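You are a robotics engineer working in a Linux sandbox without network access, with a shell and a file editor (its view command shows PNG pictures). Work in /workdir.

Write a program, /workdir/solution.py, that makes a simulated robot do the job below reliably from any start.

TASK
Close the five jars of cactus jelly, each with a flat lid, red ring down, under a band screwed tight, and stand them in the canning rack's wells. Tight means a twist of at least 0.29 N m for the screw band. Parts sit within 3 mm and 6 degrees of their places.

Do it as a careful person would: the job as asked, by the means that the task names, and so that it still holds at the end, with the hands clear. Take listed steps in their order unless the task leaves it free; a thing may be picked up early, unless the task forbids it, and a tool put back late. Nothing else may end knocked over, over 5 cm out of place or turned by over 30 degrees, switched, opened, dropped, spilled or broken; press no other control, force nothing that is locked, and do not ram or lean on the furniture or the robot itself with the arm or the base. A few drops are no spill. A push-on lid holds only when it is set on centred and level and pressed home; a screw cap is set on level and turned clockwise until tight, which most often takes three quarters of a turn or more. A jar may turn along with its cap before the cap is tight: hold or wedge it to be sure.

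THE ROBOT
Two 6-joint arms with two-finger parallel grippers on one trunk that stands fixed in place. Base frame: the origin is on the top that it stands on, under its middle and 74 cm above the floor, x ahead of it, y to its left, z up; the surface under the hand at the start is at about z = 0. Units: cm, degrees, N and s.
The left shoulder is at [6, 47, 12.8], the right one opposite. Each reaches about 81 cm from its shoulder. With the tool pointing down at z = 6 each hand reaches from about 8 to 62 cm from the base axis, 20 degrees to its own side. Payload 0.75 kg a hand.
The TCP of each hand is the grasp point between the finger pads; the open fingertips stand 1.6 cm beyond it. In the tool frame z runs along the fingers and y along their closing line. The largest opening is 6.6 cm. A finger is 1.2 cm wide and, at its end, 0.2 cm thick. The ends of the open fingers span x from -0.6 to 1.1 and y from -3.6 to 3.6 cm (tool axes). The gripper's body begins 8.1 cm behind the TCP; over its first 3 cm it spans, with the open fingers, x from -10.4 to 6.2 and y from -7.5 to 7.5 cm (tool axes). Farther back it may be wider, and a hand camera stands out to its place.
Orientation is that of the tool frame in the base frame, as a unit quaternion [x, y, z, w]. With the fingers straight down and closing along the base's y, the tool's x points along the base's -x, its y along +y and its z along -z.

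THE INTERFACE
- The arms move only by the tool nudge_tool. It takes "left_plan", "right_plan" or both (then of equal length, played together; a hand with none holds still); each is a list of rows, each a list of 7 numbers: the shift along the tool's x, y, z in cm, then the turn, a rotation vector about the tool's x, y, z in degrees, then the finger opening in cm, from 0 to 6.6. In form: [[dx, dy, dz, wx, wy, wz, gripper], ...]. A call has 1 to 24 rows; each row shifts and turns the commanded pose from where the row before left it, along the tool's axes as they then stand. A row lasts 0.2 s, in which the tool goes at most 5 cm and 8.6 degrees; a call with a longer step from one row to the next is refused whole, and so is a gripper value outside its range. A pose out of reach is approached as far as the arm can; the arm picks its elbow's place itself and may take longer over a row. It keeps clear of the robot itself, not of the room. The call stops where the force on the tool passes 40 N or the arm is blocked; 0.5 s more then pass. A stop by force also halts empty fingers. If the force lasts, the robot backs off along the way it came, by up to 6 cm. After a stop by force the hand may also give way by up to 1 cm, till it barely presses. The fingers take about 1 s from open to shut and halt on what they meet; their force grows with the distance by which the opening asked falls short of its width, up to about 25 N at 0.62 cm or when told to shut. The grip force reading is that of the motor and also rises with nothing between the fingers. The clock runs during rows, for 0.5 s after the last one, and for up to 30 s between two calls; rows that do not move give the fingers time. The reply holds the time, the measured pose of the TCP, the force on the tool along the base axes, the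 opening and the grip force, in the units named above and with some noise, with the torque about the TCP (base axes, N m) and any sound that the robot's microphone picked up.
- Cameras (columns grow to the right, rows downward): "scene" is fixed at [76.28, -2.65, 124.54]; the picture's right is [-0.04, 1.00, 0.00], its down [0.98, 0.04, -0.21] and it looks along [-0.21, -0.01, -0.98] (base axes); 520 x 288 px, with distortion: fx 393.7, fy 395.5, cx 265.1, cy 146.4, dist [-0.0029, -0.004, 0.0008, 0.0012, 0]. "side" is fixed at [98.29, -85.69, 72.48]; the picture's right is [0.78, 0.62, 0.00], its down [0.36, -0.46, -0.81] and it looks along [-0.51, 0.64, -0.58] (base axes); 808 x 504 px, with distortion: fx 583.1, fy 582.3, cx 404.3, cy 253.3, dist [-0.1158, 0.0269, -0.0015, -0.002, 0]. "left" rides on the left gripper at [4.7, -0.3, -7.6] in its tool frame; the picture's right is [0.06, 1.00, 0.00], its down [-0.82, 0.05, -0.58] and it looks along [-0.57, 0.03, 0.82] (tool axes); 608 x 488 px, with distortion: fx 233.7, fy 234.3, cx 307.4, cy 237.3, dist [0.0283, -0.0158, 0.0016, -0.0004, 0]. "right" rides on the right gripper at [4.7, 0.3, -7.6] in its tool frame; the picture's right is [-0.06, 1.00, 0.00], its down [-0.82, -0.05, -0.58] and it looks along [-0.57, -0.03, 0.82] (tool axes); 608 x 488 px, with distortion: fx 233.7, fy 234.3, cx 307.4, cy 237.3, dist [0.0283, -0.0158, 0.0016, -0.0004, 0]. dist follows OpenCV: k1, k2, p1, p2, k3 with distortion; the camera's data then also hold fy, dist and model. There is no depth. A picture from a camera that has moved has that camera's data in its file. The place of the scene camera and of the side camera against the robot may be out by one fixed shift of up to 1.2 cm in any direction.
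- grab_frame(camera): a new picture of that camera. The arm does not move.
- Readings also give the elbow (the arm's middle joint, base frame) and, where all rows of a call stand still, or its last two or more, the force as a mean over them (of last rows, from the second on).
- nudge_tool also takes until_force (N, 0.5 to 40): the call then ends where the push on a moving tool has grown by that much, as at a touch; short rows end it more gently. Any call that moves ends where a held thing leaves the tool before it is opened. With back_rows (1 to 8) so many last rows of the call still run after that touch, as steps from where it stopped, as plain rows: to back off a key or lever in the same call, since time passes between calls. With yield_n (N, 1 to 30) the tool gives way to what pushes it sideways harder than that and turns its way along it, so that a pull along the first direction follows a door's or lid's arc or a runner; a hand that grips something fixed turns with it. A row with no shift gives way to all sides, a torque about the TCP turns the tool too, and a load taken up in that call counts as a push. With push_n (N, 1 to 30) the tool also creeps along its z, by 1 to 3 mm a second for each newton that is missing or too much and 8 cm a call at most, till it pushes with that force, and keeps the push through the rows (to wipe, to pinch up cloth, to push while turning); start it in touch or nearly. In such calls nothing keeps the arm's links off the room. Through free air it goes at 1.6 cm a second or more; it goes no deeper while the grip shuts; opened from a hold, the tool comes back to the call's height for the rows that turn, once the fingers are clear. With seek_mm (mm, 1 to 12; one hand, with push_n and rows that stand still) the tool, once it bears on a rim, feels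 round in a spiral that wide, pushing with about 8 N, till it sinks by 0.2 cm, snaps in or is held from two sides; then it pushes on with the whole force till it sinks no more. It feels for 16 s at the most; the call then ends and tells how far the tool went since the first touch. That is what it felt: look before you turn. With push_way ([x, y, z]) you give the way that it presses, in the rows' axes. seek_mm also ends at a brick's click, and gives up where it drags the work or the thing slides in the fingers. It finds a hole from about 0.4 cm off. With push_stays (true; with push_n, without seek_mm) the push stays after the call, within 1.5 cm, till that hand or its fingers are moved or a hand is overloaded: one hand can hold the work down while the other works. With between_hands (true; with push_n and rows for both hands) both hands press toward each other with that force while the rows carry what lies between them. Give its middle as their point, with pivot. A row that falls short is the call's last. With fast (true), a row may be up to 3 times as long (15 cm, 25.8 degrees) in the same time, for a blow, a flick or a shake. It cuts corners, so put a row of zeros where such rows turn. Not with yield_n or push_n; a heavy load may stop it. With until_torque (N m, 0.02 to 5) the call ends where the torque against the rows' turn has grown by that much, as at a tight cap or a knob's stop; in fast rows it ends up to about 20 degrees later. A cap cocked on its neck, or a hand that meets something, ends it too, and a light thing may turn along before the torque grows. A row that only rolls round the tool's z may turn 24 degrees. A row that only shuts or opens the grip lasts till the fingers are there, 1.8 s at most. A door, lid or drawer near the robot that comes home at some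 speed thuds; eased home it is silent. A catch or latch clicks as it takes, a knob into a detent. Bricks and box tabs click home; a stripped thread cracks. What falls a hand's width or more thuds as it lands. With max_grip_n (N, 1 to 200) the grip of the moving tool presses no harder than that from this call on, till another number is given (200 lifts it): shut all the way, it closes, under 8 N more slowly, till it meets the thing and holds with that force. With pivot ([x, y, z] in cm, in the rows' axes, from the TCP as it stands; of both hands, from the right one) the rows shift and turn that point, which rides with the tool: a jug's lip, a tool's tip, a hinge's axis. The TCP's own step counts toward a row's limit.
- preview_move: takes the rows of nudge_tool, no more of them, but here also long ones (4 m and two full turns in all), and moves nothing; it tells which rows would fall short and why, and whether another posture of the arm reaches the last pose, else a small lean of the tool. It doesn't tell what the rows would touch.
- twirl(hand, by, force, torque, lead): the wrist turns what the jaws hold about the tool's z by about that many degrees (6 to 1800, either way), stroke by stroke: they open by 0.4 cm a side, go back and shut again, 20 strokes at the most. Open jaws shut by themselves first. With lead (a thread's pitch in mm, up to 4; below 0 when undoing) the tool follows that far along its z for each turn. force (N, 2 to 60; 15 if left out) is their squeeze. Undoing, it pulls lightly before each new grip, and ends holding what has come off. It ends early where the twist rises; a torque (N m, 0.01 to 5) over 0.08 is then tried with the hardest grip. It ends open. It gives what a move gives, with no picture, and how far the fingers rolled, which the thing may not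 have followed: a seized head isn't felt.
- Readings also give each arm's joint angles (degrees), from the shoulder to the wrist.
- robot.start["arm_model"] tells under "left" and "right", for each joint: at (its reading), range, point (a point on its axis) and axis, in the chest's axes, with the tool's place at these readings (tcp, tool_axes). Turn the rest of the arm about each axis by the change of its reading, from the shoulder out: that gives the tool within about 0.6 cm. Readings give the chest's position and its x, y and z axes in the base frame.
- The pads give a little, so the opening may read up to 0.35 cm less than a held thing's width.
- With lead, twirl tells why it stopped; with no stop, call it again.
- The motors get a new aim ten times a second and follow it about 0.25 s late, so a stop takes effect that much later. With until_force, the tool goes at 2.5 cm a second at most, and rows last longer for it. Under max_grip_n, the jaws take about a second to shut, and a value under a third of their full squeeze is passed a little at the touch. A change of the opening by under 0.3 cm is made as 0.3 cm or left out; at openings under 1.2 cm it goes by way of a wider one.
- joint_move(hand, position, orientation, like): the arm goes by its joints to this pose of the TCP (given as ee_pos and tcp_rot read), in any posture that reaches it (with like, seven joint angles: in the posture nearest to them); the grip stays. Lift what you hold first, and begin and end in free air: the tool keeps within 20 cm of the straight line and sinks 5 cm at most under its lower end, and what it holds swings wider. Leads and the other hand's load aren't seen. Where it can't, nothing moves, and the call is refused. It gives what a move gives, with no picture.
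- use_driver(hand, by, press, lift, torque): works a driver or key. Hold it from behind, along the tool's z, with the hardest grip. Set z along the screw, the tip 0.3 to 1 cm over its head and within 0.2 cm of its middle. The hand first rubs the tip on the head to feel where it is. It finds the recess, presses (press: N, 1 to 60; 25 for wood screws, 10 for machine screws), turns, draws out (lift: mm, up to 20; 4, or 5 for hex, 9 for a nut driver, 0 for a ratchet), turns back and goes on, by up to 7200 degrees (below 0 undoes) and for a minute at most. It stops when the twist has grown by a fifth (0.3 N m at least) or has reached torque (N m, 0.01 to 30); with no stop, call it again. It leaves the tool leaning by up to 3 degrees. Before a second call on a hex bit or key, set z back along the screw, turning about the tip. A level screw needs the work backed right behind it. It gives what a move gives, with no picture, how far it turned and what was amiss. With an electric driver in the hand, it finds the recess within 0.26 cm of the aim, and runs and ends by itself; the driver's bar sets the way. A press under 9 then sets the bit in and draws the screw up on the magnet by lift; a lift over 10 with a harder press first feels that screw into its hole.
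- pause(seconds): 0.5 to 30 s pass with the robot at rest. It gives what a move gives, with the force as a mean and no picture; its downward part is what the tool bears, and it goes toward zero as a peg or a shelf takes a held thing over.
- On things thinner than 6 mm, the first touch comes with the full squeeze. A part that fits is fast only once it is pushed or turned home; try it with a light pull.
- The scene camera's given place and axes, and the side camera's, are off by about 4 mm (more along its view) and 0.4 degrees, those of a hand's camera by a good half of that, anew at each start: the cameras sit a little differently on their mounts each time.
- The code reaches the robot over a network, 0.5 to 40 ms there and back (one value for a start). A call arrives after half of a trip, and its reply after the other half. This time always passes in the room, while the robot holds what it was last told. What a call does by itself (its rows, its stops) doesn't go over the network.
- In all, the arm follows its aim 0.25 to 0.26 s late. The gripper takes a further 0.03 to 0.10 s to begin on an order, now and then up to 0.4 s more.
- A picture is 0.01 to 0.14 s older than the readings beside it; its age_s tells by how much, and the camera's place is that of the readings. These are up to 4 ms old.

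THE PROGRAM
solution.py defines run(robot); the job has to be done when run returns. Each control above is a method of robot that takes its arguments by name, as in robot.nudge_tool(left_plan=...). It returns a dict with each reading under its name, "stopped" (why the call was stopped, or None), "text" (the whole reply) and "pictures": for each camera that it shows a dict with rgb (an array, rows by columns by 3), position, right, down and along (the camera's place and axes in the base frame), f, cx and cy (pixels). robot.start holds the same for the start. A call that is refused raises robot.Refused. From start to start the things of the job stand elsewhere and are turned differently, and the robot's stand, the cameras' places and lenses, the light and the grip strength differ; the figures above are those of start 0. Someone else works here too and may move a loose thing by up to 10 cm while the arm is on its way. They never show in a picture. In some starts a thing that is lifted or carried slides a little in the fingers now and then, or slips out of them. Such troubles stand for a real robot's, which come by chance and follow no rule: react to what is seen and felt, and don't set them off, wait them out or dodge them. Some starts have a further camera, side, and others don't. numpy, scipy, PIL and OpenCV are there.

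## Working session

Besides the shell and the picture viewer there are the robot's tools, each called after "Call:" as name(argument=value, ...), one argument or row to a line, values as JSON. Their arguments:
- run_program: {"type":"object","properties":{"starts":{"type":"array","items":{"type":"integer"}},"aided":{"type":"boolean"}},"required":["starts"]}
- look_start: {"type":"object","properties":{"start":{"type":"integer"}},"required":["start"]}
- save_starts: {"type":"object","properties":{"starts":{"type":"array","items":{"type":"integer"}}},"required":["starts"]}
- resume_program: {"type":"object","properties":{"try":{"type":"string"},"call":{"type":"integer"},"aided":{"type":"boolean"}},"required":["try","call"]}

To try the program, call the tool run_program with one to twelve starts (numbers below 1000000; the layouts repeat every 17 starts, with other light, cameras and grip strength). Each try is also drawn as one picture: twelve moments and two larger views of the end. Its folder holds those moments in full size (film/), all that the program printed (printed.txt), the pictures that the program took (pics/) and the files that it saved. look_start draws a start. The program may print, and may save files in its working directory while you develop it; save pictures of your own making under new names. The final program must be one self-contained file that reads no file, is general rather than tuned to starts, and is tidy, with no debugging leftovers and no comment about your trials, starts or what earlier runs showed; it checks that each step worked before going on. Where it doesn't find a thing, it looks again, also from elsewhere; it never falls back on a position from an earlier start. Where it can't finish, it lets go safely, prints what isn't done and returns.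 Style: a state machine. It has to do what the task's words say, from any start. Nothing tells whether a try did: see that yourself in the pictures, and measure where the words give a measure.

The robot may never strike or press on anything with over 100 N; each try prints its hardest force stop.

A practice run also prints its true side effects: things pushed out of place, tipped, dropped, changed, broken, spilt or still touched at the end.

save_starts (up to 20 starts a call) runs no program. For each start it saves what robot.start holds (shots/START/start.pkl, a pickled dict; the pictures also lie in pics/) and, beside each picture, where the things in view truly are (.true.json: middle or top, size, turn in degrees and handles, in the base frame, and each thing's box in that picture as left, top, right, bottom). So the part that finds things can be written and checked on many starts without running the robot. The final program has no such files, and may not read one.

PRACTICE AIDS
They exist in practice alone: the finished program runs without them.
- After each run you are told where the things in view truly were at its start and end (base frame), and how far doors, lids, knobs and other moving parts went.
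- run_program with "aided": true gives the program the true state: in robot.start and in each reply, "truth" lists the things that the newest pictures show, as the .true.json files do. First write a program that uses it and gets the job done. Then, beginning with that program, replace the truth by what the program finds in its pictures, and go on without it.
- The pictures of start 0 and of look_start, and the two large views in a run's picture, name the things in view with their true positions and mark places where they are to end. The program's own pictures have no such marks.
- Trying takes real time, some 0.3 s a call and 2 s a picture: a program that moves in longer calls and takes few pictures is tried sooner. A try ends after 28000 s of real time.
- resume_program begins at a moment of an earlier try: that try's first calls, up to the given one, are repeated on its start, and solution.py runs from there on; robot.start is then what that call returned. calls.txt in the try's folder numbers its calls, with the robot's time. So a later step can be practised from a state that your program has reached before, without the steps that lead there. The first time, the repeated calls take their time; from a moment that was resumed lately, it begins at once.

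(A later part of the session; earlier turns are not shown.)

View /workdir/w/a.png

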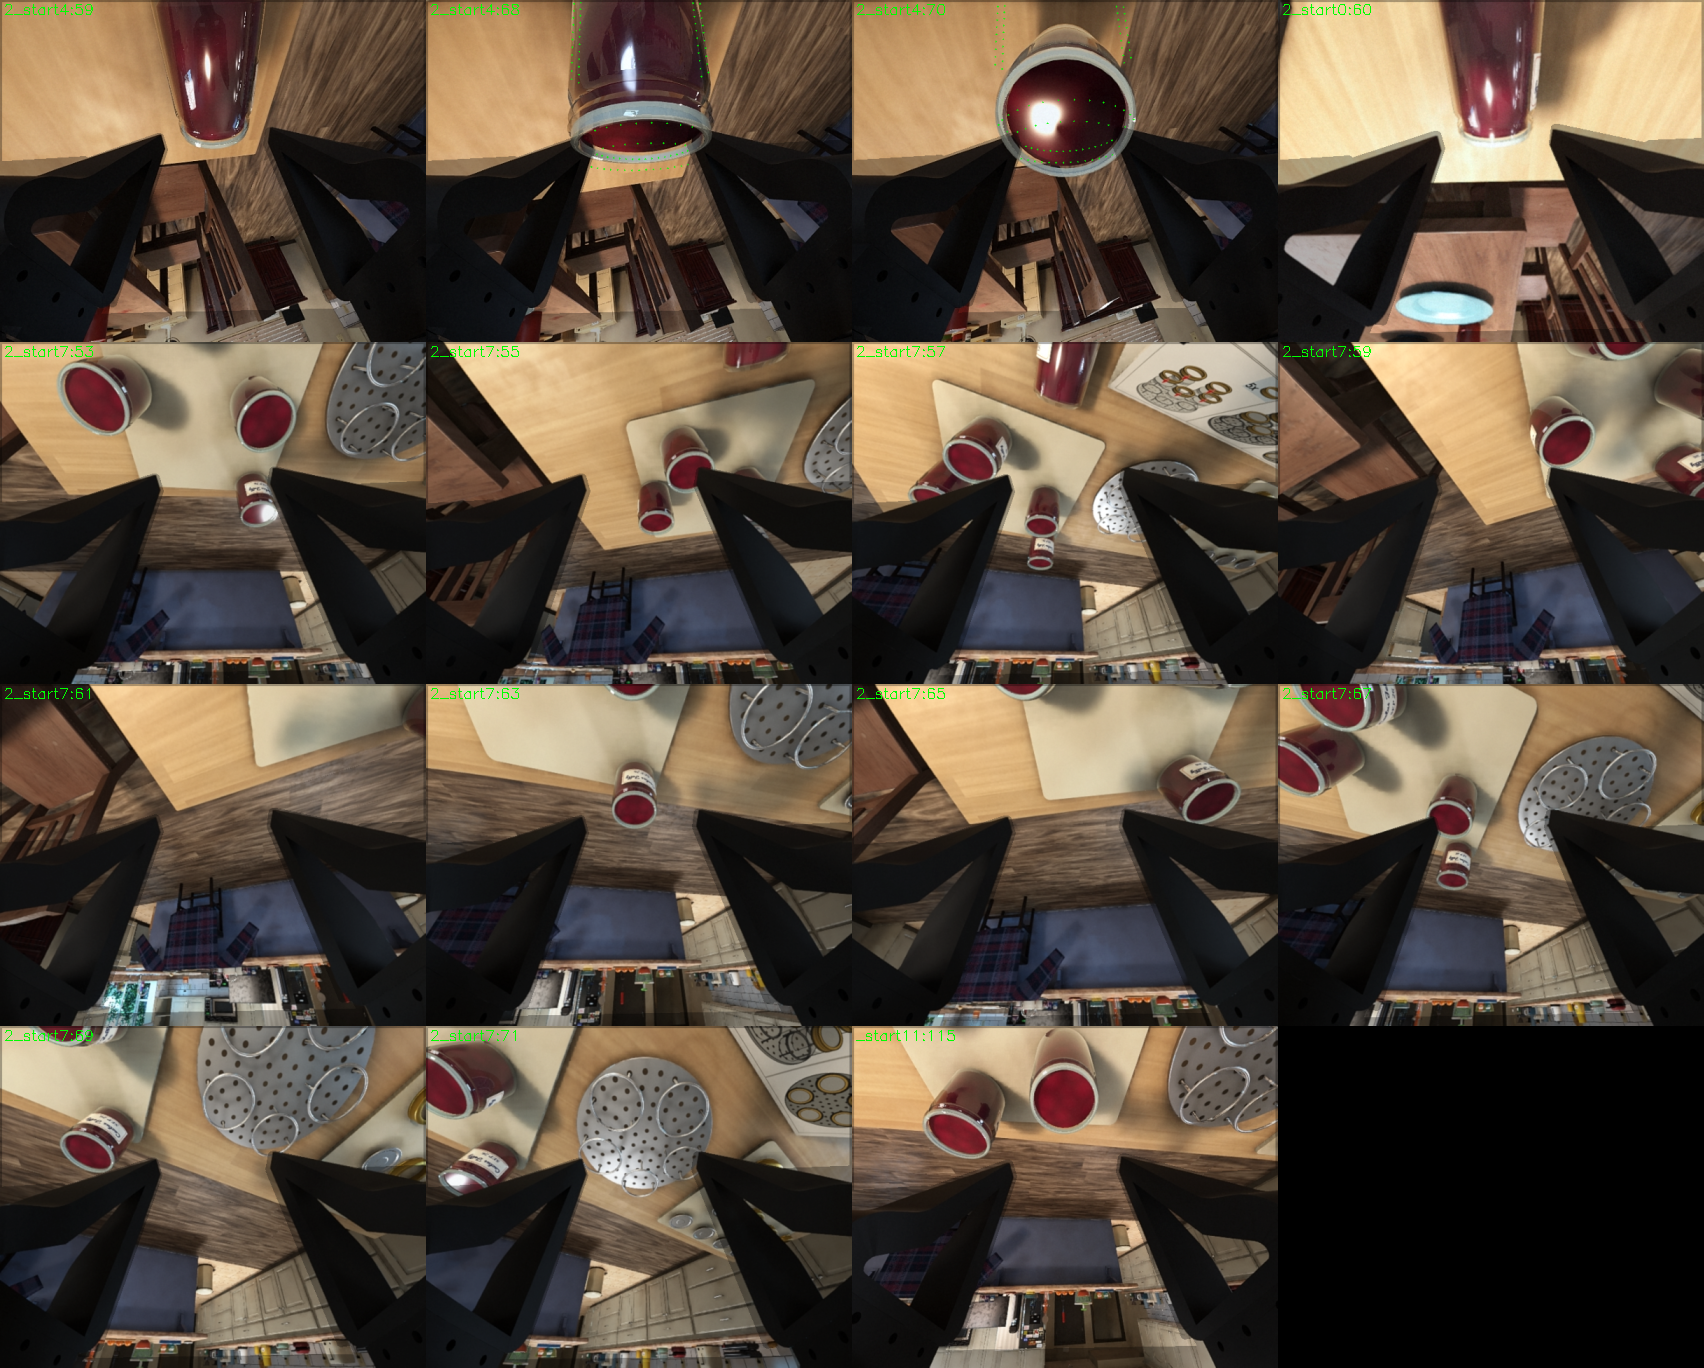

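```bash
cd /workdir && wc -l src/*.py && cat dv.sh && cat src/z_dev.py && cat src/a_base.py
```

```text
    91 src/a_base.py
   401 src/b_vision.py
   418 src/c_arm.py
    82 src/d_find.py
   158 src/e_room.py
   905 src/f_job.py
    58 src/z_dev.py
  2113 total
#!/bin/bash
# dv.sh [resume-run call] [STOP] [extra code] : writes the development stub
cat > /workdir/solution.py <<EOT
import sys; sys.path.insert(0,'/workdir')
import lib
from lib import *
lib.RESUME=$([ -n "$1" ] && [ "$1" != - ] && echo "('$1',$2)" || echo None)
lib.STOP=${3:-None}
$(printf "%b" "$4")
def run(robot):
    try: lib.dev_run(robot)
    except SystemExit: pass
EOT
cd /workdir && python -c "import runpy; runpy.run_path(\"solution.py\"); print(\"stub ok\")"
import pickle, time, glob as _glob  # DEV
np.set_printoptions(precision=2, suppress=True, linewidth=200)  # DEV
RESUME, STOP, T0, LINK, SHOTS = None, None, time.time(), [None], []  # DEV
NAMES = {"lid": "flat lid", "band": "screw band", "jar": "jelly jar", "closed jar": "screw band", "lying jar": "jelly jar"}  # DEV
def log(*a):  # DEV
    with open("log.txt", "a") as f: _print(LINK[0].count if LINK[0] else 0, *a, file=f)  # DEV
import builtins; _print = builtins.print  # DEV
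def print(*a):  # DEV
    log(*a)  # DEV
    if not str(a[0]).startswith("  !"): _print(LINK[0].count if LINK[0] else 0, *a)  # DEV
def keep(arm, shot):  # DEV
    SHOTS.append((arm.link.count, arm.hand, shot.origin, shot.axes, shot.tool, shot.q, arm.width, shot.focal, shot.middle, shot.dist, arm.held and (arm.held.kind, arm.held.centre, arm.held.normal)))  # DEV
    pickle.dump(SHOTS, open("shots.pkl", "wb"))  # DEV
def nearest_true(link, name, at):  # DEV
    return min([t for t in link.truth or [] if t["name"] == name], key=lambda t: size(np.array(t["centre"]) - at), default=None)  # DEV
def tell(job, tag, part, fresh=False):  # DEV
    text = ""  # DEV
    if fresh and job.link.truth: job.scene()  # DEV
    mid = part.centre - part.normal * {"lid": 0.18, "band": 0.83, "jar": 4.8, "lying jar": 4.8, "closed jar": 0.83}[part.kind]  # DEV
    t = nearest_true(job.link, NAMES[part.kind], mid)  # DEV
    if t: text = "| true %s d %s tilt %s" % (t["centre"], mid - t["centre"], t["tilt"])  # DEV
    log(tag, part.kind, part.centre, "lean %.1f q %.2f %.2f" % (part.lean, part.quality, part.shown), text)  # DEV
def angles(stroke):  # DEV
    link = stroke.arm.link  # DEV
    if not link.truth or not WATCH: return ""  # DEV
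    link.call("grab_frame", camera="side" if "side" in WATCH else "scene")  # DEV
    j, b = nearest_true(link, "jelly jar", stroke.centre), nearest_true(link, "screw band", stroke.centre)  # DEV
    return "jar %s %s band %s %s" % (j["centre"], j["yaw"], b["centre"], b["yaw"])  # DEV
WATCH = ""  # DEV
def checkpoint(job, state):  # DEV
    LINK[0] = job.link  # DEV
    name = getattr(state, "func", state).__name__  # DEV
    log("==", name, "t %.0f real %.0f" % (job.link.reading["t"], time.time() - T0))  # DEV
    robot, reading = job.link.robot, job.link.reading  # DEV
    plays = [a.__dict__.pop("play", None) for a in (job.left, job.right)]  # DEV
    job.link.robot, job.link.reading = None, {k: v for k, v in reading.items() if k != "pictures"}  # DEV
    known = [a.known for a in (job.left, job.right)]  # DEV
    job.left.known = job.right.known = (None, None)  # DEV
    pickle.dump((job, state), open("state_%d.pkl" % job.link.count, "wb"))  # DEV
    job.link.robot, job.link.reading = robot, reading  # DEV
    for a, play in zip((job.left, job.right), plays): a.__dict__.update({"play": play} if play else {})  # DEV
    if STOP and STOP(job, name): raise SystemExit  # DEV
def dev_run(robot):  # DEV
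    if not RESUME: return run(robot)  # DEV
    job, state = pickle.load(open(sorted(_glob.glob("/workdir/runs/%s*/state_%d.pkl" % RESUME))[0], "rb"))  # DEV
    job.link.robot, job.link.truth = robot, robot.start.get("truth")  # DEV
    if EDIT: state = EDIT(job) or state  # DEV
    job.run(state)  # DEV
EDIT, HALT, PROBES = None, False, None  # DEV
def trace(job, arm, kind):  # DEV
    inner = arm.play  # DEV
    def play(rows, **options):  # DEV
        inner(rows, **options)  # DEV
        F, (p, r) = arm.read("contact_force"), arm.pose  # DEV
        job.link.call("grab_frame", camera=arm.hand)  # DEV
        t = nearest_true(job.link, NAMES[kind], p)  # DEV
        log("   ~ corner", p + r @ HEEL, "F", F, "w", arm.width, arm.read("finger_force"), "rows", len(rows), t and (t["centre"], t["tilt"]), [u["centre"] for u in job.link.truth if "rack" in u["name"]])  # DEV
    arm.play = play  # DEV
import itertools
from contextlib import suppress
from functools import cache, partial

import cv2
import numpy as np
from scipy.optimize import least_squares
from scipy.spatial.transform import Rotation

RADIAN = np.pi / 180
UP = np.array([0.0, 0.0, 1.0])
EX, EY = np.array([1.0, 0.0, 0.0]), np.array([0.0, 1.0, 0.0])


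# ---------------------------------------------------------------- geometry

def unit(v):
    return v / np.maximum(np.linalg.norm(v, axis=-1, keepdims=True), 1e-9)


def size(v):
    return float(np.linalg.norm(v))


def cross(a, b):
    return a[..., [1, 2, 0]] * b[..., [2, 0, 1]] - a[..., [2, 0, 1]] * b[..., [1, 2, 0]]


def turn(axis, degrees):
    x, y, z = axis
    skew = np.array([[0, -z, y], [z, 0, -x], [-y, x, 0]], float)
    a = np.radians(degrees)
    return np.eye(3) + np.sin(a) * skew + (1 - np.cos(a)) * skew @ skew


def to_matrix(vector):
    return turn(unit(np.asarray(vector, float)), size(vector))


def to_vector(matrix):
    return Rotation.from_matrix(matrix).as_rotvec(degrees=True)


def angle_between(a, b):
    return float(np.degrees(np.arctan2(size(cross(a, b)), np.dot(a, b))))


def swing(a, b):
    """The shortest rotation that takes direction a to direction b."""
    return turn(unit(cross(a, b)), angle_between(a, b))


def heading(degrees):
    return turn(UP, degrees)[:, 0]


def bearing(v):
    return float(np.degrees(np.arctan2(v[1], v[0])))


def wrap(degrees):
    return (degrees + 180.0) % 360.0 - 180.0


def at_height(p, z):
    return np.array([p[0], p[1], z], float)


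def apart(a, b):
    """Distance seen from above."""
    return size(np.asarray(a)[:2] - np.asarray(b)[:2])


def attitude(yaw, pitch=0.0, roll=0.0):
    """Tool axes: fingers down, swung toward the heading yaw by pitch, rolled about themselves."""
    return turn(UP, yaw) @ turn(EY, 180.0 - pitch) @ turn(UP, roll)


def spokes(normal, count):
    a = unit(cross(normal, EY if abs(normal[1]) < 0.9 else EX))
    t = np.linspace(0, 2 * np.pi, count, endpoint=False)[:, None]
    return np.cos(t) * a + np.sin(t) * cross(normal, a)


def box(xs, ys, zs, step=2.5):
    """Points that fill a box."""
    return np.array(list(itertools.product(*(np.linspace(a, b, int(np.ceil(abs(b - a) / step)) + 1) for a, b in (xs, ys, zs)))))


class Trouble(Exception):
    """A step did not work as it should."""
```

```bash
cd /workdir && cat src/c_arm.py
```

```text
# ---------------------------------------------------------------- the arms

OPEN = 6.6
JOINTS = [0, 1, 3, 4, 5, 6]
BACKLASH = np.array([0.25, 0.2, 0.56, 0.1, 0.16, 0.33])
SOFTNESS = np.array([0.23, 0.23, 0.25, 0.0, 0.0, 0.0])  # degrees per N m
# How far off the readings may be: joint zeros (degrees), the arm's foot, the tool's place (cm) and its turn.
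ERROR_SPREAD = np.array([0.01, 1.0, 1.0, 3.0, 3.0, 3.0, 0.01, 0.01, 0.5, 0.3, 0.3, 0.3, 0.4, 0.4, 0.4])


# The hand's bulk in the tool frame: rail, mount, camera and wrist, and one finger counted from its pad.
PALM = np.vstack([box((-2.5, 2.5), (-7.5, 7.5), (-8.1, -11.1)), box((-10.4, -6.0), (-2.2, 2.2), (-8.0, -12.0)),
                  box((3.2, 6.2), (-1.8, 1.8), (-7.6, -11.0)), box((-2.5, 2.5), (-2.5, 2.5), (-11.1, -22.5))])
FINGER = np.vstack([box((-2.0, 2.35), (0.75, 4.3), (-5.6, -8.0)), *(
    np.linspace(tip, root, 8) for tip, root in (([TIP_BACK, TIP_THICK, TIP_Z], [2.3, 3.3, -5.4]), ([TIP_BACK, 0, TIP_Z], [2.3, 0.7, -5.4]),
                                               ([TIP_FRONT, 0, TIP_Z], [-2.3, 0.6, -4.4]), ([TIP_FRONT, TIP_THICK, TIP_Z], [-2.3, 2.6, -5.4])))])
# The links' undersides, from their joints: toward the next joint, along the joint's axis, and up.
UPPER_ARM = np.vstack([box((12.0, 30.0), (-2.2, 2.2), (-1.4, -1.4), 1.2), box((28.3, 28.3), (-4.7, 4.7), (-7.6, -1.4), 1.2)]) @ turn(EY, 11.3)
FOREARM = np.vstack([box((0.0, 6.0), (-5.1, 5.1), (-1.7, -1.7), 1.5), box((7.5, 30.0), (-2.4, 2.4), (-2.2, -2.2), 1.6)])
BERTH = 2.0  # the room that the arms like to keep round them


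class Link:
    """The robot and its newest readings."""

    def __init__(self, robot):
        self.robot, self.reading = robot, robot.start
        self.count = 0  # DEV
        self.truth = robot.start.get("truth")  # DEV

    def call(self, name, **arguments):
        self.count += 1  # DEV
        try:
            reply = getattr(self.robot, name)(**arguments)
        except self.robot.Refused as refusal:
            raise Trouble(f"the robot refused a call ({refusal})") from refusal
        if "left_ee_pos" in reply:
            self.reading = reply
        self.truth = reply.get("truth") or self.truth  # DEV
        return reply


class Linkage:
    """An arm's kinematics, and the errors of its readings as far as its camera has shown them."""

    def __init__(self, start, hand):
        model, chest, origin = start["arm_model"][hand], np.array(start["chest axes"]).T, start["chest position"]
        self.zero, self.limits = np.array(model["at"])[JOINTS], np.array(model["range"])[JOINTS]
        self.points = np.array(model["point"])[JOINTS] @ chest.T + origin
        self.axes = unit(np.array(model["axis"])[JOINTS] @ chest.T)
        u, _, v = np.linalg.svd(chest @ np.array(model["tool_axes"]).T)
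        self.tool = chest @ model["tcp"] + origin, u @ v
        self.error = np.zeros(len(ERROR_SPREAD))
        self.sightings = []

    def chain(self, q):
        """The tool's pose as it is read at these angles, and each joint's place and axis."""
        rotation, shift, points, axes = np.eye(3), np.zeros(3), [], []
        for point, axis, angle in zip(self.points, self.axes, q - self.zero):
            points.append(rotation @ point + shift)
            axes.append(rotation @ axis)
            joint = turn(axis, angle)
            rotation, shift = rotation @ joint, shift + rotation @ (point - joint @ point)
        return rotation @ self.tool[0] + shift, rotation @ self.tool[1], np.array(points), np.array(axes)

    def true_chain(self, q):
        p, r, points, axes = self.chain(q + self.error[:6])
        foot, shift, twist = self.error[6:].reshape(3, 3)
        return p + foot + r @ shift, r @ to_matrix(twist), points + foot, axes

    @staticmethod
    def jacobian(point, points, axes):
        return np.vstack([cross(axes, point - points).T * RADIAN, axes.T])

    def angles(self, reading, hand):
        """The joint angles, refined by the finer readings of the tool and the elbow."""
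        rough = np.array(reading[hand + "_joint angles"])[JOINTS]
        p, r, points, axes = self.chain(rough)
        elbow = self.jacobian(points[2], points, axes)[:3] * [1, 1, 0, 0, 0, 0]
        seen = Rotation.from_quat(reading[hand + "_tcp_rot"]).as_matrix()
        misfit = np.r_[reading[hand + "_ee_pos"] - p, to_vector(seen @ r.T), reading[hand + "_elbow"] - points[2]]
        weight = 1 / np.repeat([0.01, 0.04, 0.015, 0.04, 0.04], 3)
        rows = np.vstack([self.jacobian(p, points, axes), elbow, np.eye(6)]) * weight[:, None]
        return rough + np.linalg.lstsq(rows, np.r_[misfit, np.zeros(6)] * weight, rcond=None)[0]

    def solve(self, p, r, q, point=np.zeros(3)):
        """Angles near q for a true pose, and the miss. With a straight wrist it may turn round the tool's point."""
        q, goal = np.array(q, float), p + r @ point
        weight = np.array([50, 50, 50, 5, 5, 0.5])
        for _ in range(40):
            at, axes_now, points, axes = self.true_chain(q)
            at = at + axes_now @ point
            misfit = np.r_[goal - at, to_vector(r @ axes_now.T)]
            calm = np.eye(6)[3] * max(np.cos(q[4] * RADIAN), 0) ** 16 / 6
            rows = np.vstack([self.jacobian(at, points, axes) * weight[:, None], calm, 0.02 * np.eye(6)])
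            step = np.linalg.lstsq(rows, np.r_[misfit * weight, -calm @ q, np.zeros(6)], rcond=None)[0]
            q = np.clip(q + step / max(1, np.abs(step).max() / 15), *(self.limits + [3, -3]).T)
            if np.abs(step).max() < 0.005:
                break
        return q, size(misfit * [1, 1, 1, 0.1, 0.1, 0.02])

    def calibrate(self):
        """Finds the errors under which all sightings of each part agree, with level tops at their usual heights."""
        heights = dict(sighting[1:3] for sighting in self.sightings)
        keys, count, places = list(heights), len(self.error), {}
        for slack in (10.0, 4.0, 2.0, 2.0, 2.0):
            chains = {q: self.true_chain(np.array(q)) for q in {sighting[0] for sighting in self.sightings}}
            basis, rows, misfits = np.eye(count + 3 * len(keys)), [], []
            for q, key, _, eye, centre, normal in self.sightings:
                p, r, points, axes = chains[q]
                at, up, sight, column = p + r @ centre, r @ normal, r @ (centre - eye), count + 3 * keys.index(key)
                row, weight = np.zeros((5, len(basis))), np.eye(5) / 0.05
                row[:3, :count] = np.c_[self.jacobian(at, points, axes)[:3], np.eye(3), r, cross(r.T, at - p).T * RADIAN]
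                row[3:, :count] = np.c_[cross(axes, up).T, np.zeros((3, 6)), cross(r.T, up).T][:2] * RADIAN
                row[:3, column:column + 3] = -np.eye(3)
                far = max(size(sight), 15)
                weight[:3, :3] = np.vstack([spokes(unit(sight), 4)[:2] / (0.0025 * far), unit(sight) / (0.0007 * far ** 2)])
                rows.append(weight @ row)
                misfits.append(weight @ np.r_[places.setdefault(key, at) - at, -up[:2]])
            rows = np.vstack([*rows, basis[count + 2::3] / 0.1])
            misfits = np.concatenate([*misfits, [(heights[key] - places[key][2]) / 0.1 for key in keys]])
            weighted, prior = rows.T / (1 + (misfits / slack) ** 2), basis[:count] / ERROR_SPREAD[:, None]
            step = np.linalg.solve(weighted @ rows + prior.T @ prior, weighted @ misfits - prior.T @ (self.error / ERROR_SPREAD))
            self.error = self.error + step[:count]
            places = {key: places[key] + shift for key, shift in zip(keys, step[count:].reshape(-1, 3))}
        self.fitness = np.median(np.abs(misfits[:5 * len(self.sightings)].reshape(-1, 5)), 0)  # DEV
        return places


class Arm:
    """Moves one hand by true poses, making up for the joints' friction, and takes its pictures."""

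    def __init__(self, link, hand, room):
        self.link, self.hand, self.room, self.model = link, hand, room, Linkage(link.robot.start, hand)
        self.shoulder, self.opening, self.load, self.held = self.model.points[1], OPEN, 0.0, None
        self.known, self.camera_errors, self.astray = (None, None), [], False
        self.restart()

    def read(self, name):
        return np.array(self.link.reading[f"{self.hand}_{name}"])

    @property
    def q(self):
        if self.known[0] is not self.link.reading:
            self.known = self.link.reading, self.model.angles(self.link.reading, self.hand)
        return self.known[1]

    @property
    def pose(self):
        return self.model.true_chain(self.q)[:2]

    @property
    def width(self):
        return float(self.read("gripper_width"))

    @property
    def carried(self):
        return self.held.moved(*self.pose)

    @property
    def gripping(self):
        return self.width > max(self.opening + 0.08, 0.3)

    def touches(self, part):
        """Whether both fingers bear on a part that is given in the tool frame."""
        face = np.vstack([np.linspace([x, 0, TIP_Z], [1.9 * x - 0.5, 0.16, 0], 4) for x in (TIP_FRONT, 0.4, TIP_BACK)])
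        return all(-1.3 < part.distance((face + EY * self.width / 2) * [1, side, 1]).min() < 0.35 for side in (1, -1))

    def hold(self, part, load=0.0):
        p, r = self.pose
        self.held, self.load = part.moved(-r.T @ p, r.T), load

    def restart(self):
        """After a stop the robot's command is where the tool stands."""
        self.command, self.bias, self.aim, self.anchor = self.model.chain(self.q)[:2], np.zeros(6), self.pose, PAD

    def facing(self, p):
        return bearing(np.asarray(p) - self.shoulder)

    def play(self, rows, **options):
        for first in range(0, len(rows), 24):
            plan = [[float(v) for v in row] for row in rows[first:first + 24]]
            reply = self.link.call("nudge_tool", **{self.hand + "_plan": plan}, **options)
            self.astray = self.astray or any("out of reach" in name for name in reply)
            if any("out of reach" in name for name in reply): print("  !", self.link.count, [v for k, v in reply.items() if "reach" in k])  # DEV
            if reply["stopped"]: print("  ! stop", self.link.count, [l for l in reply["text"].split("\n") if l.startswith(self.hand + "_") and l[len(self.hand) + 1] in "ecg" or ":" not in l[:22]], len(plan))  # DEV
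            if reply["stopped"]:
                self.restart()
                raise Trouble(reply["stopped"].split(";")[0])

    def send(self, commands):
        """Commands one set of joint angles after the other."""
        rows = []
        for command in commands:
            (p0, r0), (p, r) = self.command, self.model.chain(command)[:2]
            spin = to_vector(r0.T @ r)
            n = int(max(1, np.ceil(size(p - p0) / 4.9), np.ceil(size(spin) / 8.5)))
            rows += [[*((r0 @ to_matrix(spin * i / n)).T @ (p - p0) / n), *(spin / n), self.opening] for i in range(n)]
            self.command = p, r
        self.play(rows)

    def lead(self, q, way, push=0.0):
        """How far the joints' command has to be ahead for them to move this way and push down with this force."""
        p, r, points, axes = self.model.chain(q)
        levers = [self.model.jacobian(at, points, axes)[2] / RADIAN / 100 for at in (p, points[2], points[4], p - 10 * r[:, 2])]
        torque = levers[0] * (self.load - push)
        burden = np.eye(6)[1] * (sum(levers[1:]) + 0.12 * torque)
        sag = 1.25 * burden + 0.9 * np.eye(6)[1] + SOFTNESS * torque * [1, 0.35, 1, 1, 1, 1]
        return self.bias + sag + way * (BACKLASH + 0.5 * np.abs(burden))

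    def track(self, path, learn=True):
        """Follows joint angles; each joint is led by its backlash, in the way that it is moving."""
        path = np.vstack([self.q, path])
        ways = np.clip(np.diff(path, axis=0) * (len(path) - 1) / 0.06, -1, 1)
        commands = [q + self.lead(q, way) for q, way in zip(path, np.vstack([ways[0], ways]))]
        self.send(commands[int(len(ways) == 1):])
        if learn:
            miss = path[-1] - self.q
            self.bias = np.clip(self.bias + (abs(ways[-1]) > 0.9) * np.where(abs(miss) > 0.25, 0.8, 0.5) * miss, -2.5, 2.5)

    def put(self, point, at, r=None, step=2.0, spin_step=6.0, exact=None, learn=True):
        """Takes a point of the tool straight to a place, and to within exact cm if that is given."""
        q, (p0, r0), r = self.q, self.pose, self.aim[1] if r is None else r
        spin, first, path = to_vector(r0.T @ r), p0 + r0 @ point, []
        n = int(max(1, np.ceil(size(at - first) / step), np.ceil(size(spin) / spin_step)))
        for share in np.arange(1, n + 1) / n:
            axes = r0 @ to_matrix(spin * share)
            q, miss = self.model.solve(first + share * (at - first) - axes @ point, axes, q, point)
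            if miss > (0.4 if share == 1 else 2.0):
                raise Trouble(f"the {self.hand} hand does not reach {at.round()}")
            path.append(q)
        self.track(path, learn)
        self.aim, self.anchor = (at - r @ point, r), point
        if exact:
            self.settle(point, exact)

    def shift(self, by, **options):
        self.put(self.anchor, self.aim[0] + self.aim[1] @ self.anchor + by, **options)

    def settle(self, point, exact):
        """Trims the pose with as few joints as will do, since each joint that moves lands a little off."""
        weight, before = 1 / np.repeat([0.03, 0.4], 3), np.inf
        for _ in range(5):
            p, r, points, axes = self.model.true_chain(self.q)
            goal_p, goal_r = self.model.true_chain(self.model.solve(*self.aim, self.q, point)[0])[:2]
            misfit = np.r_[goal_p + goal_r @ point - p - r @ point, to_vector(goal_r @ r.T)]
            if size(misfit[:3]) < exact and size(misfit[3:]) < 1 or size(misfit[:3]) > max(0.3, 0.85 * before):
                return
            before, choices = size(misfit[:3]), []
            for base, shoulder, elbow, roll in itertools.product((0, 1), repeat=4):
                rows = self.model.jacobian(p + r @ point, points, axes) * weight[:, None] * [base, shoulder, elbow, 1, 1, roll]
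                step = np.linalg.solve(rows.T @ rows + 0.3 * np.eye(6), rows.T @ (misfit * weight))
                cost = size(rows @ step - misfit * weight) ** 2 + size(0.08 * rows) ** 2 + 0.3 * step @ step
                choices.append((cost, step))
            self.track([self.q + min(choices, key=lambda choice: choice[0])[1]])

    def posture(self, point, at, r, near=None):
        """Joint angles, with elbow and wrist both bent, that put a point of the tool at a place; None if there are none."""
        if near is None:
            base = self.model.zero[0] + self.model.axes[0, 2] * (self.facing(at) - self.facing(self.model.tool[0]))
            near = [base, 10, 80, 0, max(90 - angle_between(r[:, 2], -UP), 45), 0]
        q, miss = self.model.solve(at - r @ point, r, near, point)
        return q if miss < 0.25 and q[2] > 27 and q[4] > 13 else None

    def bulk(self, q):
        """Points that fill the arm's links, the hand and what it holds."""
        p, r, points, axes = self.model.true_chain(q)
        finger = FINGER + [0, self.opening / 2, 0]
        tool = np.vstack([PALM, finger, finger * [1, -1, 1], *([self.held.outline()] if self.held else [])])
        links = [points[first] + shape @ np.array([way, axes[1], cross(way, axes[1])]) for first, shape, way in
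                 ((1, UPPER_ARM, unit(points[2] - points[1])), (2, FOREARM, unit(points[4] - points[2])))]
        return np.vstack([p + tool @ r.T, *links])

    def room_at(self, q, spare=()):
        return -np.inf if q is None else self.room.distance(self.bulk(q), spare)

    def raised(self, q, level):
        """The posture lifted, and drawn in as far as it must be, till the hand is above a level."""
        (p, r), rise = self.model.true_chain(q)[:2], level - self.bulk(q)[:-len(UPPER_ARM) - len(FOREARM), 2].min()
        for pull in (0.0, 0.3, 0.6, 1.0) if rise > 0 else ():
            lifted = self.posture(np.zeros(3), p + rise * (UP - pull * heading(self.facing(p))), r, q)
            if lifted is not None:
                return lifted
        return q

    def stages(self, q0, q1, step):
        """Into how many steps of this length the move between two postures falls."""
        (p0, r0), (p1, r1) = self.model.true_chain(q0)[:2], self.model.true_chain(q1)[:2]
        spin = max(size(to_vector(r0.T @ r1)), np.abs(q1 - q0).max())
        return int(np.ceil(max(size(p1 - p0) / step, spin / (1.8 * step))))

    def route(self, start, goal, spare):
        """The lowest way between two postures that has room, as the postures at its corners."""
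        routes = []
        for level in (0.0, 4.0, 6.2, 9.0, 13.2, 17.0, 22.0, 29.0):
            corners = [start, self.raised(start, level), self.raised(goal, level), goal]
            path = np.vstack([np.linspace(a, b, self.stages(a, b, 2.5) + 1) for a, b in zip(corners, corners[1:])])
            gaps = np.array([self.room_at(q, spare) for q in path])
            steps = 0.4 * np.arange(len(path)) - 0.6
            wanted = np.minimum(BERTH, np.minimum(gaps[0] + steps, gaps[-1] + steps[::-1]))
            routes.append((np.min(gaps - wanted), corners))
            if routes[-1][0] >= 0:
                break
        spare_room, corners = max(routes, key=lambda route: route[0])
        if spare_room < 0: print("  ! tight route", self.hand, round(spare_room, 2))  # DEV
        if spare_room < -BERTH:
            raise Trouble(f"there is no free way for the {self.hand} arm")
        return corners

    def travel(self, point, at, r, spare=(), exact=None):
        """Takes a point of the tool to a place, round what is in the way, starting and stopping gently."""
        goal = self.posture(point, at, r)
        if goal is None:
            raise Trouble(f"the {self.hand} hand does not reach {at.round()}")
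        if self.astray:
            self.astray = False
            self.link.call("joint_move", hand=self.hand, position=self.read("ee_pos").tolist(),
                           orientation=self.read("tcp_rot").tolist(), like=self.read("joint angles").tolist())
            self.restart()
        corners = self.route(self.q, goal, spare)
        for a, b in zip(corners, corners[1:]):
            count = self.stages(a, b, 2.0 if self.load else 3.5)
            stops = np.linspace(a, b, int(np.ceil(count / 19)) + 1)
            for first, last in zip(stops, stops[1:]):
                speeds = np.r_[0.3, 0.7, np.ones(int(np.ceil(count / (len(stops) - 1))) - 1), 0.6, 0.25]
                self.track(first + np.outer(np.cumsum(speeds) / speeds.sum(), last - first))
        self.aim, self.anchor = (at - r @ point, r), point
        if exact:
            self.settle(point, exact)

    def try_view(self, place, distance, pitch, roll=0.0, yaw=0.0, study_fingers=False):
        """A picture of a place from this distance; the hand leans and turns otherwise where it must."""
        aside = np.copysign(0.5 * distance + 1.5, -self.held.centre[1] - 1) if self.held else 0.0
        point = np.array([4.7 - 0.14 * distance, aside, 0.99 * distance - 7.6])
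        for off, more in itertools.product((0, 20, -20), (0, 7, 14, -7, 21, 28, -14, 35, 42, -21)):
            r = attitude(self.facing(place) + yaw + off, pitch + more, roll)
            if self.room_at(self.posture(point, place, r)) > 0.5 * BERTH:
                self.travel(point, place, r)
                shot = self.look(study_fingers)
                if self.held:
                    shot.hide(self.carried.outline(), 4)
                return shot

    def view(self, place, *pose, **options):
        shot = self.try_view(place, *pose, **options)
        if not shot:
            raise Trouble(f"the {self.hand} camera gets no view of {place.round()}")
        return shot

    def park(self):
        """Draws the hand back above the arm's own side of the top."""
        at = at_height(self.shoulder, 24.0) + 30.0 * EX
        if size(self.pose[0] - at) > 5:
            self.travel(PAD, at, attitude(0.0, 15.0))

    def fingers(self, *openings, force=200.0):
        self.opening = openings[-1]
        self.play([[0, 0, 0, 0, 0, 0, opening] for opening in openings], max_grip_n=force)
        return self.width

    def open(self):
        """The gripper leaves out small changes, so from a light grip it opens by way of a narrower aim."""
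        for detour, force in (([], 200.0), ([OPEN - 0.5], 4.0), ([OPEN - 0.5], 200.0)):
            if self.opening < OPEN or self.width < OPEN - 0.06 or self.read("finger_force") > 2.5:
                self.fingers(*detour, OPEN, force=force)

    def let_go(self, opening=OPEN):
        self.held, self.load = None, 0.0
        if opening < OPEN:
            self.fingers(opening)
        else:
            self.open()

    def withdraw(self):
        """Lifts the hand off whatever it was at."""
        self.aim = self.pose
        if not self.held:
            self.let_go(OPEN if self.opening > 3 else 2.6)
        if self.aim[0][2] < 15 or self.room_at(self.q) < 1:
            self.shift(4.5 * UP, step=0.7, learn=False)

    def release(self):
        """The last resort: what is held is lowered till it touches, and let go."""
        with suppress(Trouble):
            if self.held:
                down = 2.0 * self.pose[1][2]
                self.play([[*-down, 0, 0, 0, self.opening]] * int(self.pose[0][2] / 2), until_force=15.0)
        with suppress(Trouble):
            self.let_go(OPEN if self.opening > 3 else 2.6)
            self.play([[0, 0, -2.0, 0, 0, 0, self.opening]] * 3)

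    def look(self, study_fingers=False):
        """A picture of the hand camera, placed in the true frame."""
        shot = Shot(self.link.call("grab_frame", camera=self.hand)["pictures"][self.hand])
        p, r = self.model.chain(self.q)[:2]
        shot.move(-r.T @ p, r.T)
        shot.q = self.q
        if study_fingers:
            self.camera_errors.append(camera_error(shot, self.width, np.zeros(3)))
        best = sorted(self.camera_errors, key=lambda error: -error[1])[:5]
        shot.origin = shot.origin + (np.median([error[0] for error in best], 0) if best else 0)
        shot.hide_fingers(np.zeros(3), np.eye(3), self.width)
        shot.tool = np.zeros(3), np.eye(3)
        self.place(shot)
        keep(self, shot)  # DEV
        return shot

    def place(self, shot):
        """Puts a shot where the newest calibration has it."""
        (p0, r0), (p, r) = shot.tool, self.model.true_chain(shot.q)[:2]
        shot.move(p - r @ r0.T @ p0, r @ r0.T)
        shot.tool = p, r

    def note(self, shot, key, height, seen):
        p, r = shot.tool
        self.model.sightings.append((tuple(shot.q), key, height, (shot.origin - p) @ r, (seen.centre - p) @ r, seen.normal @ r))
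```

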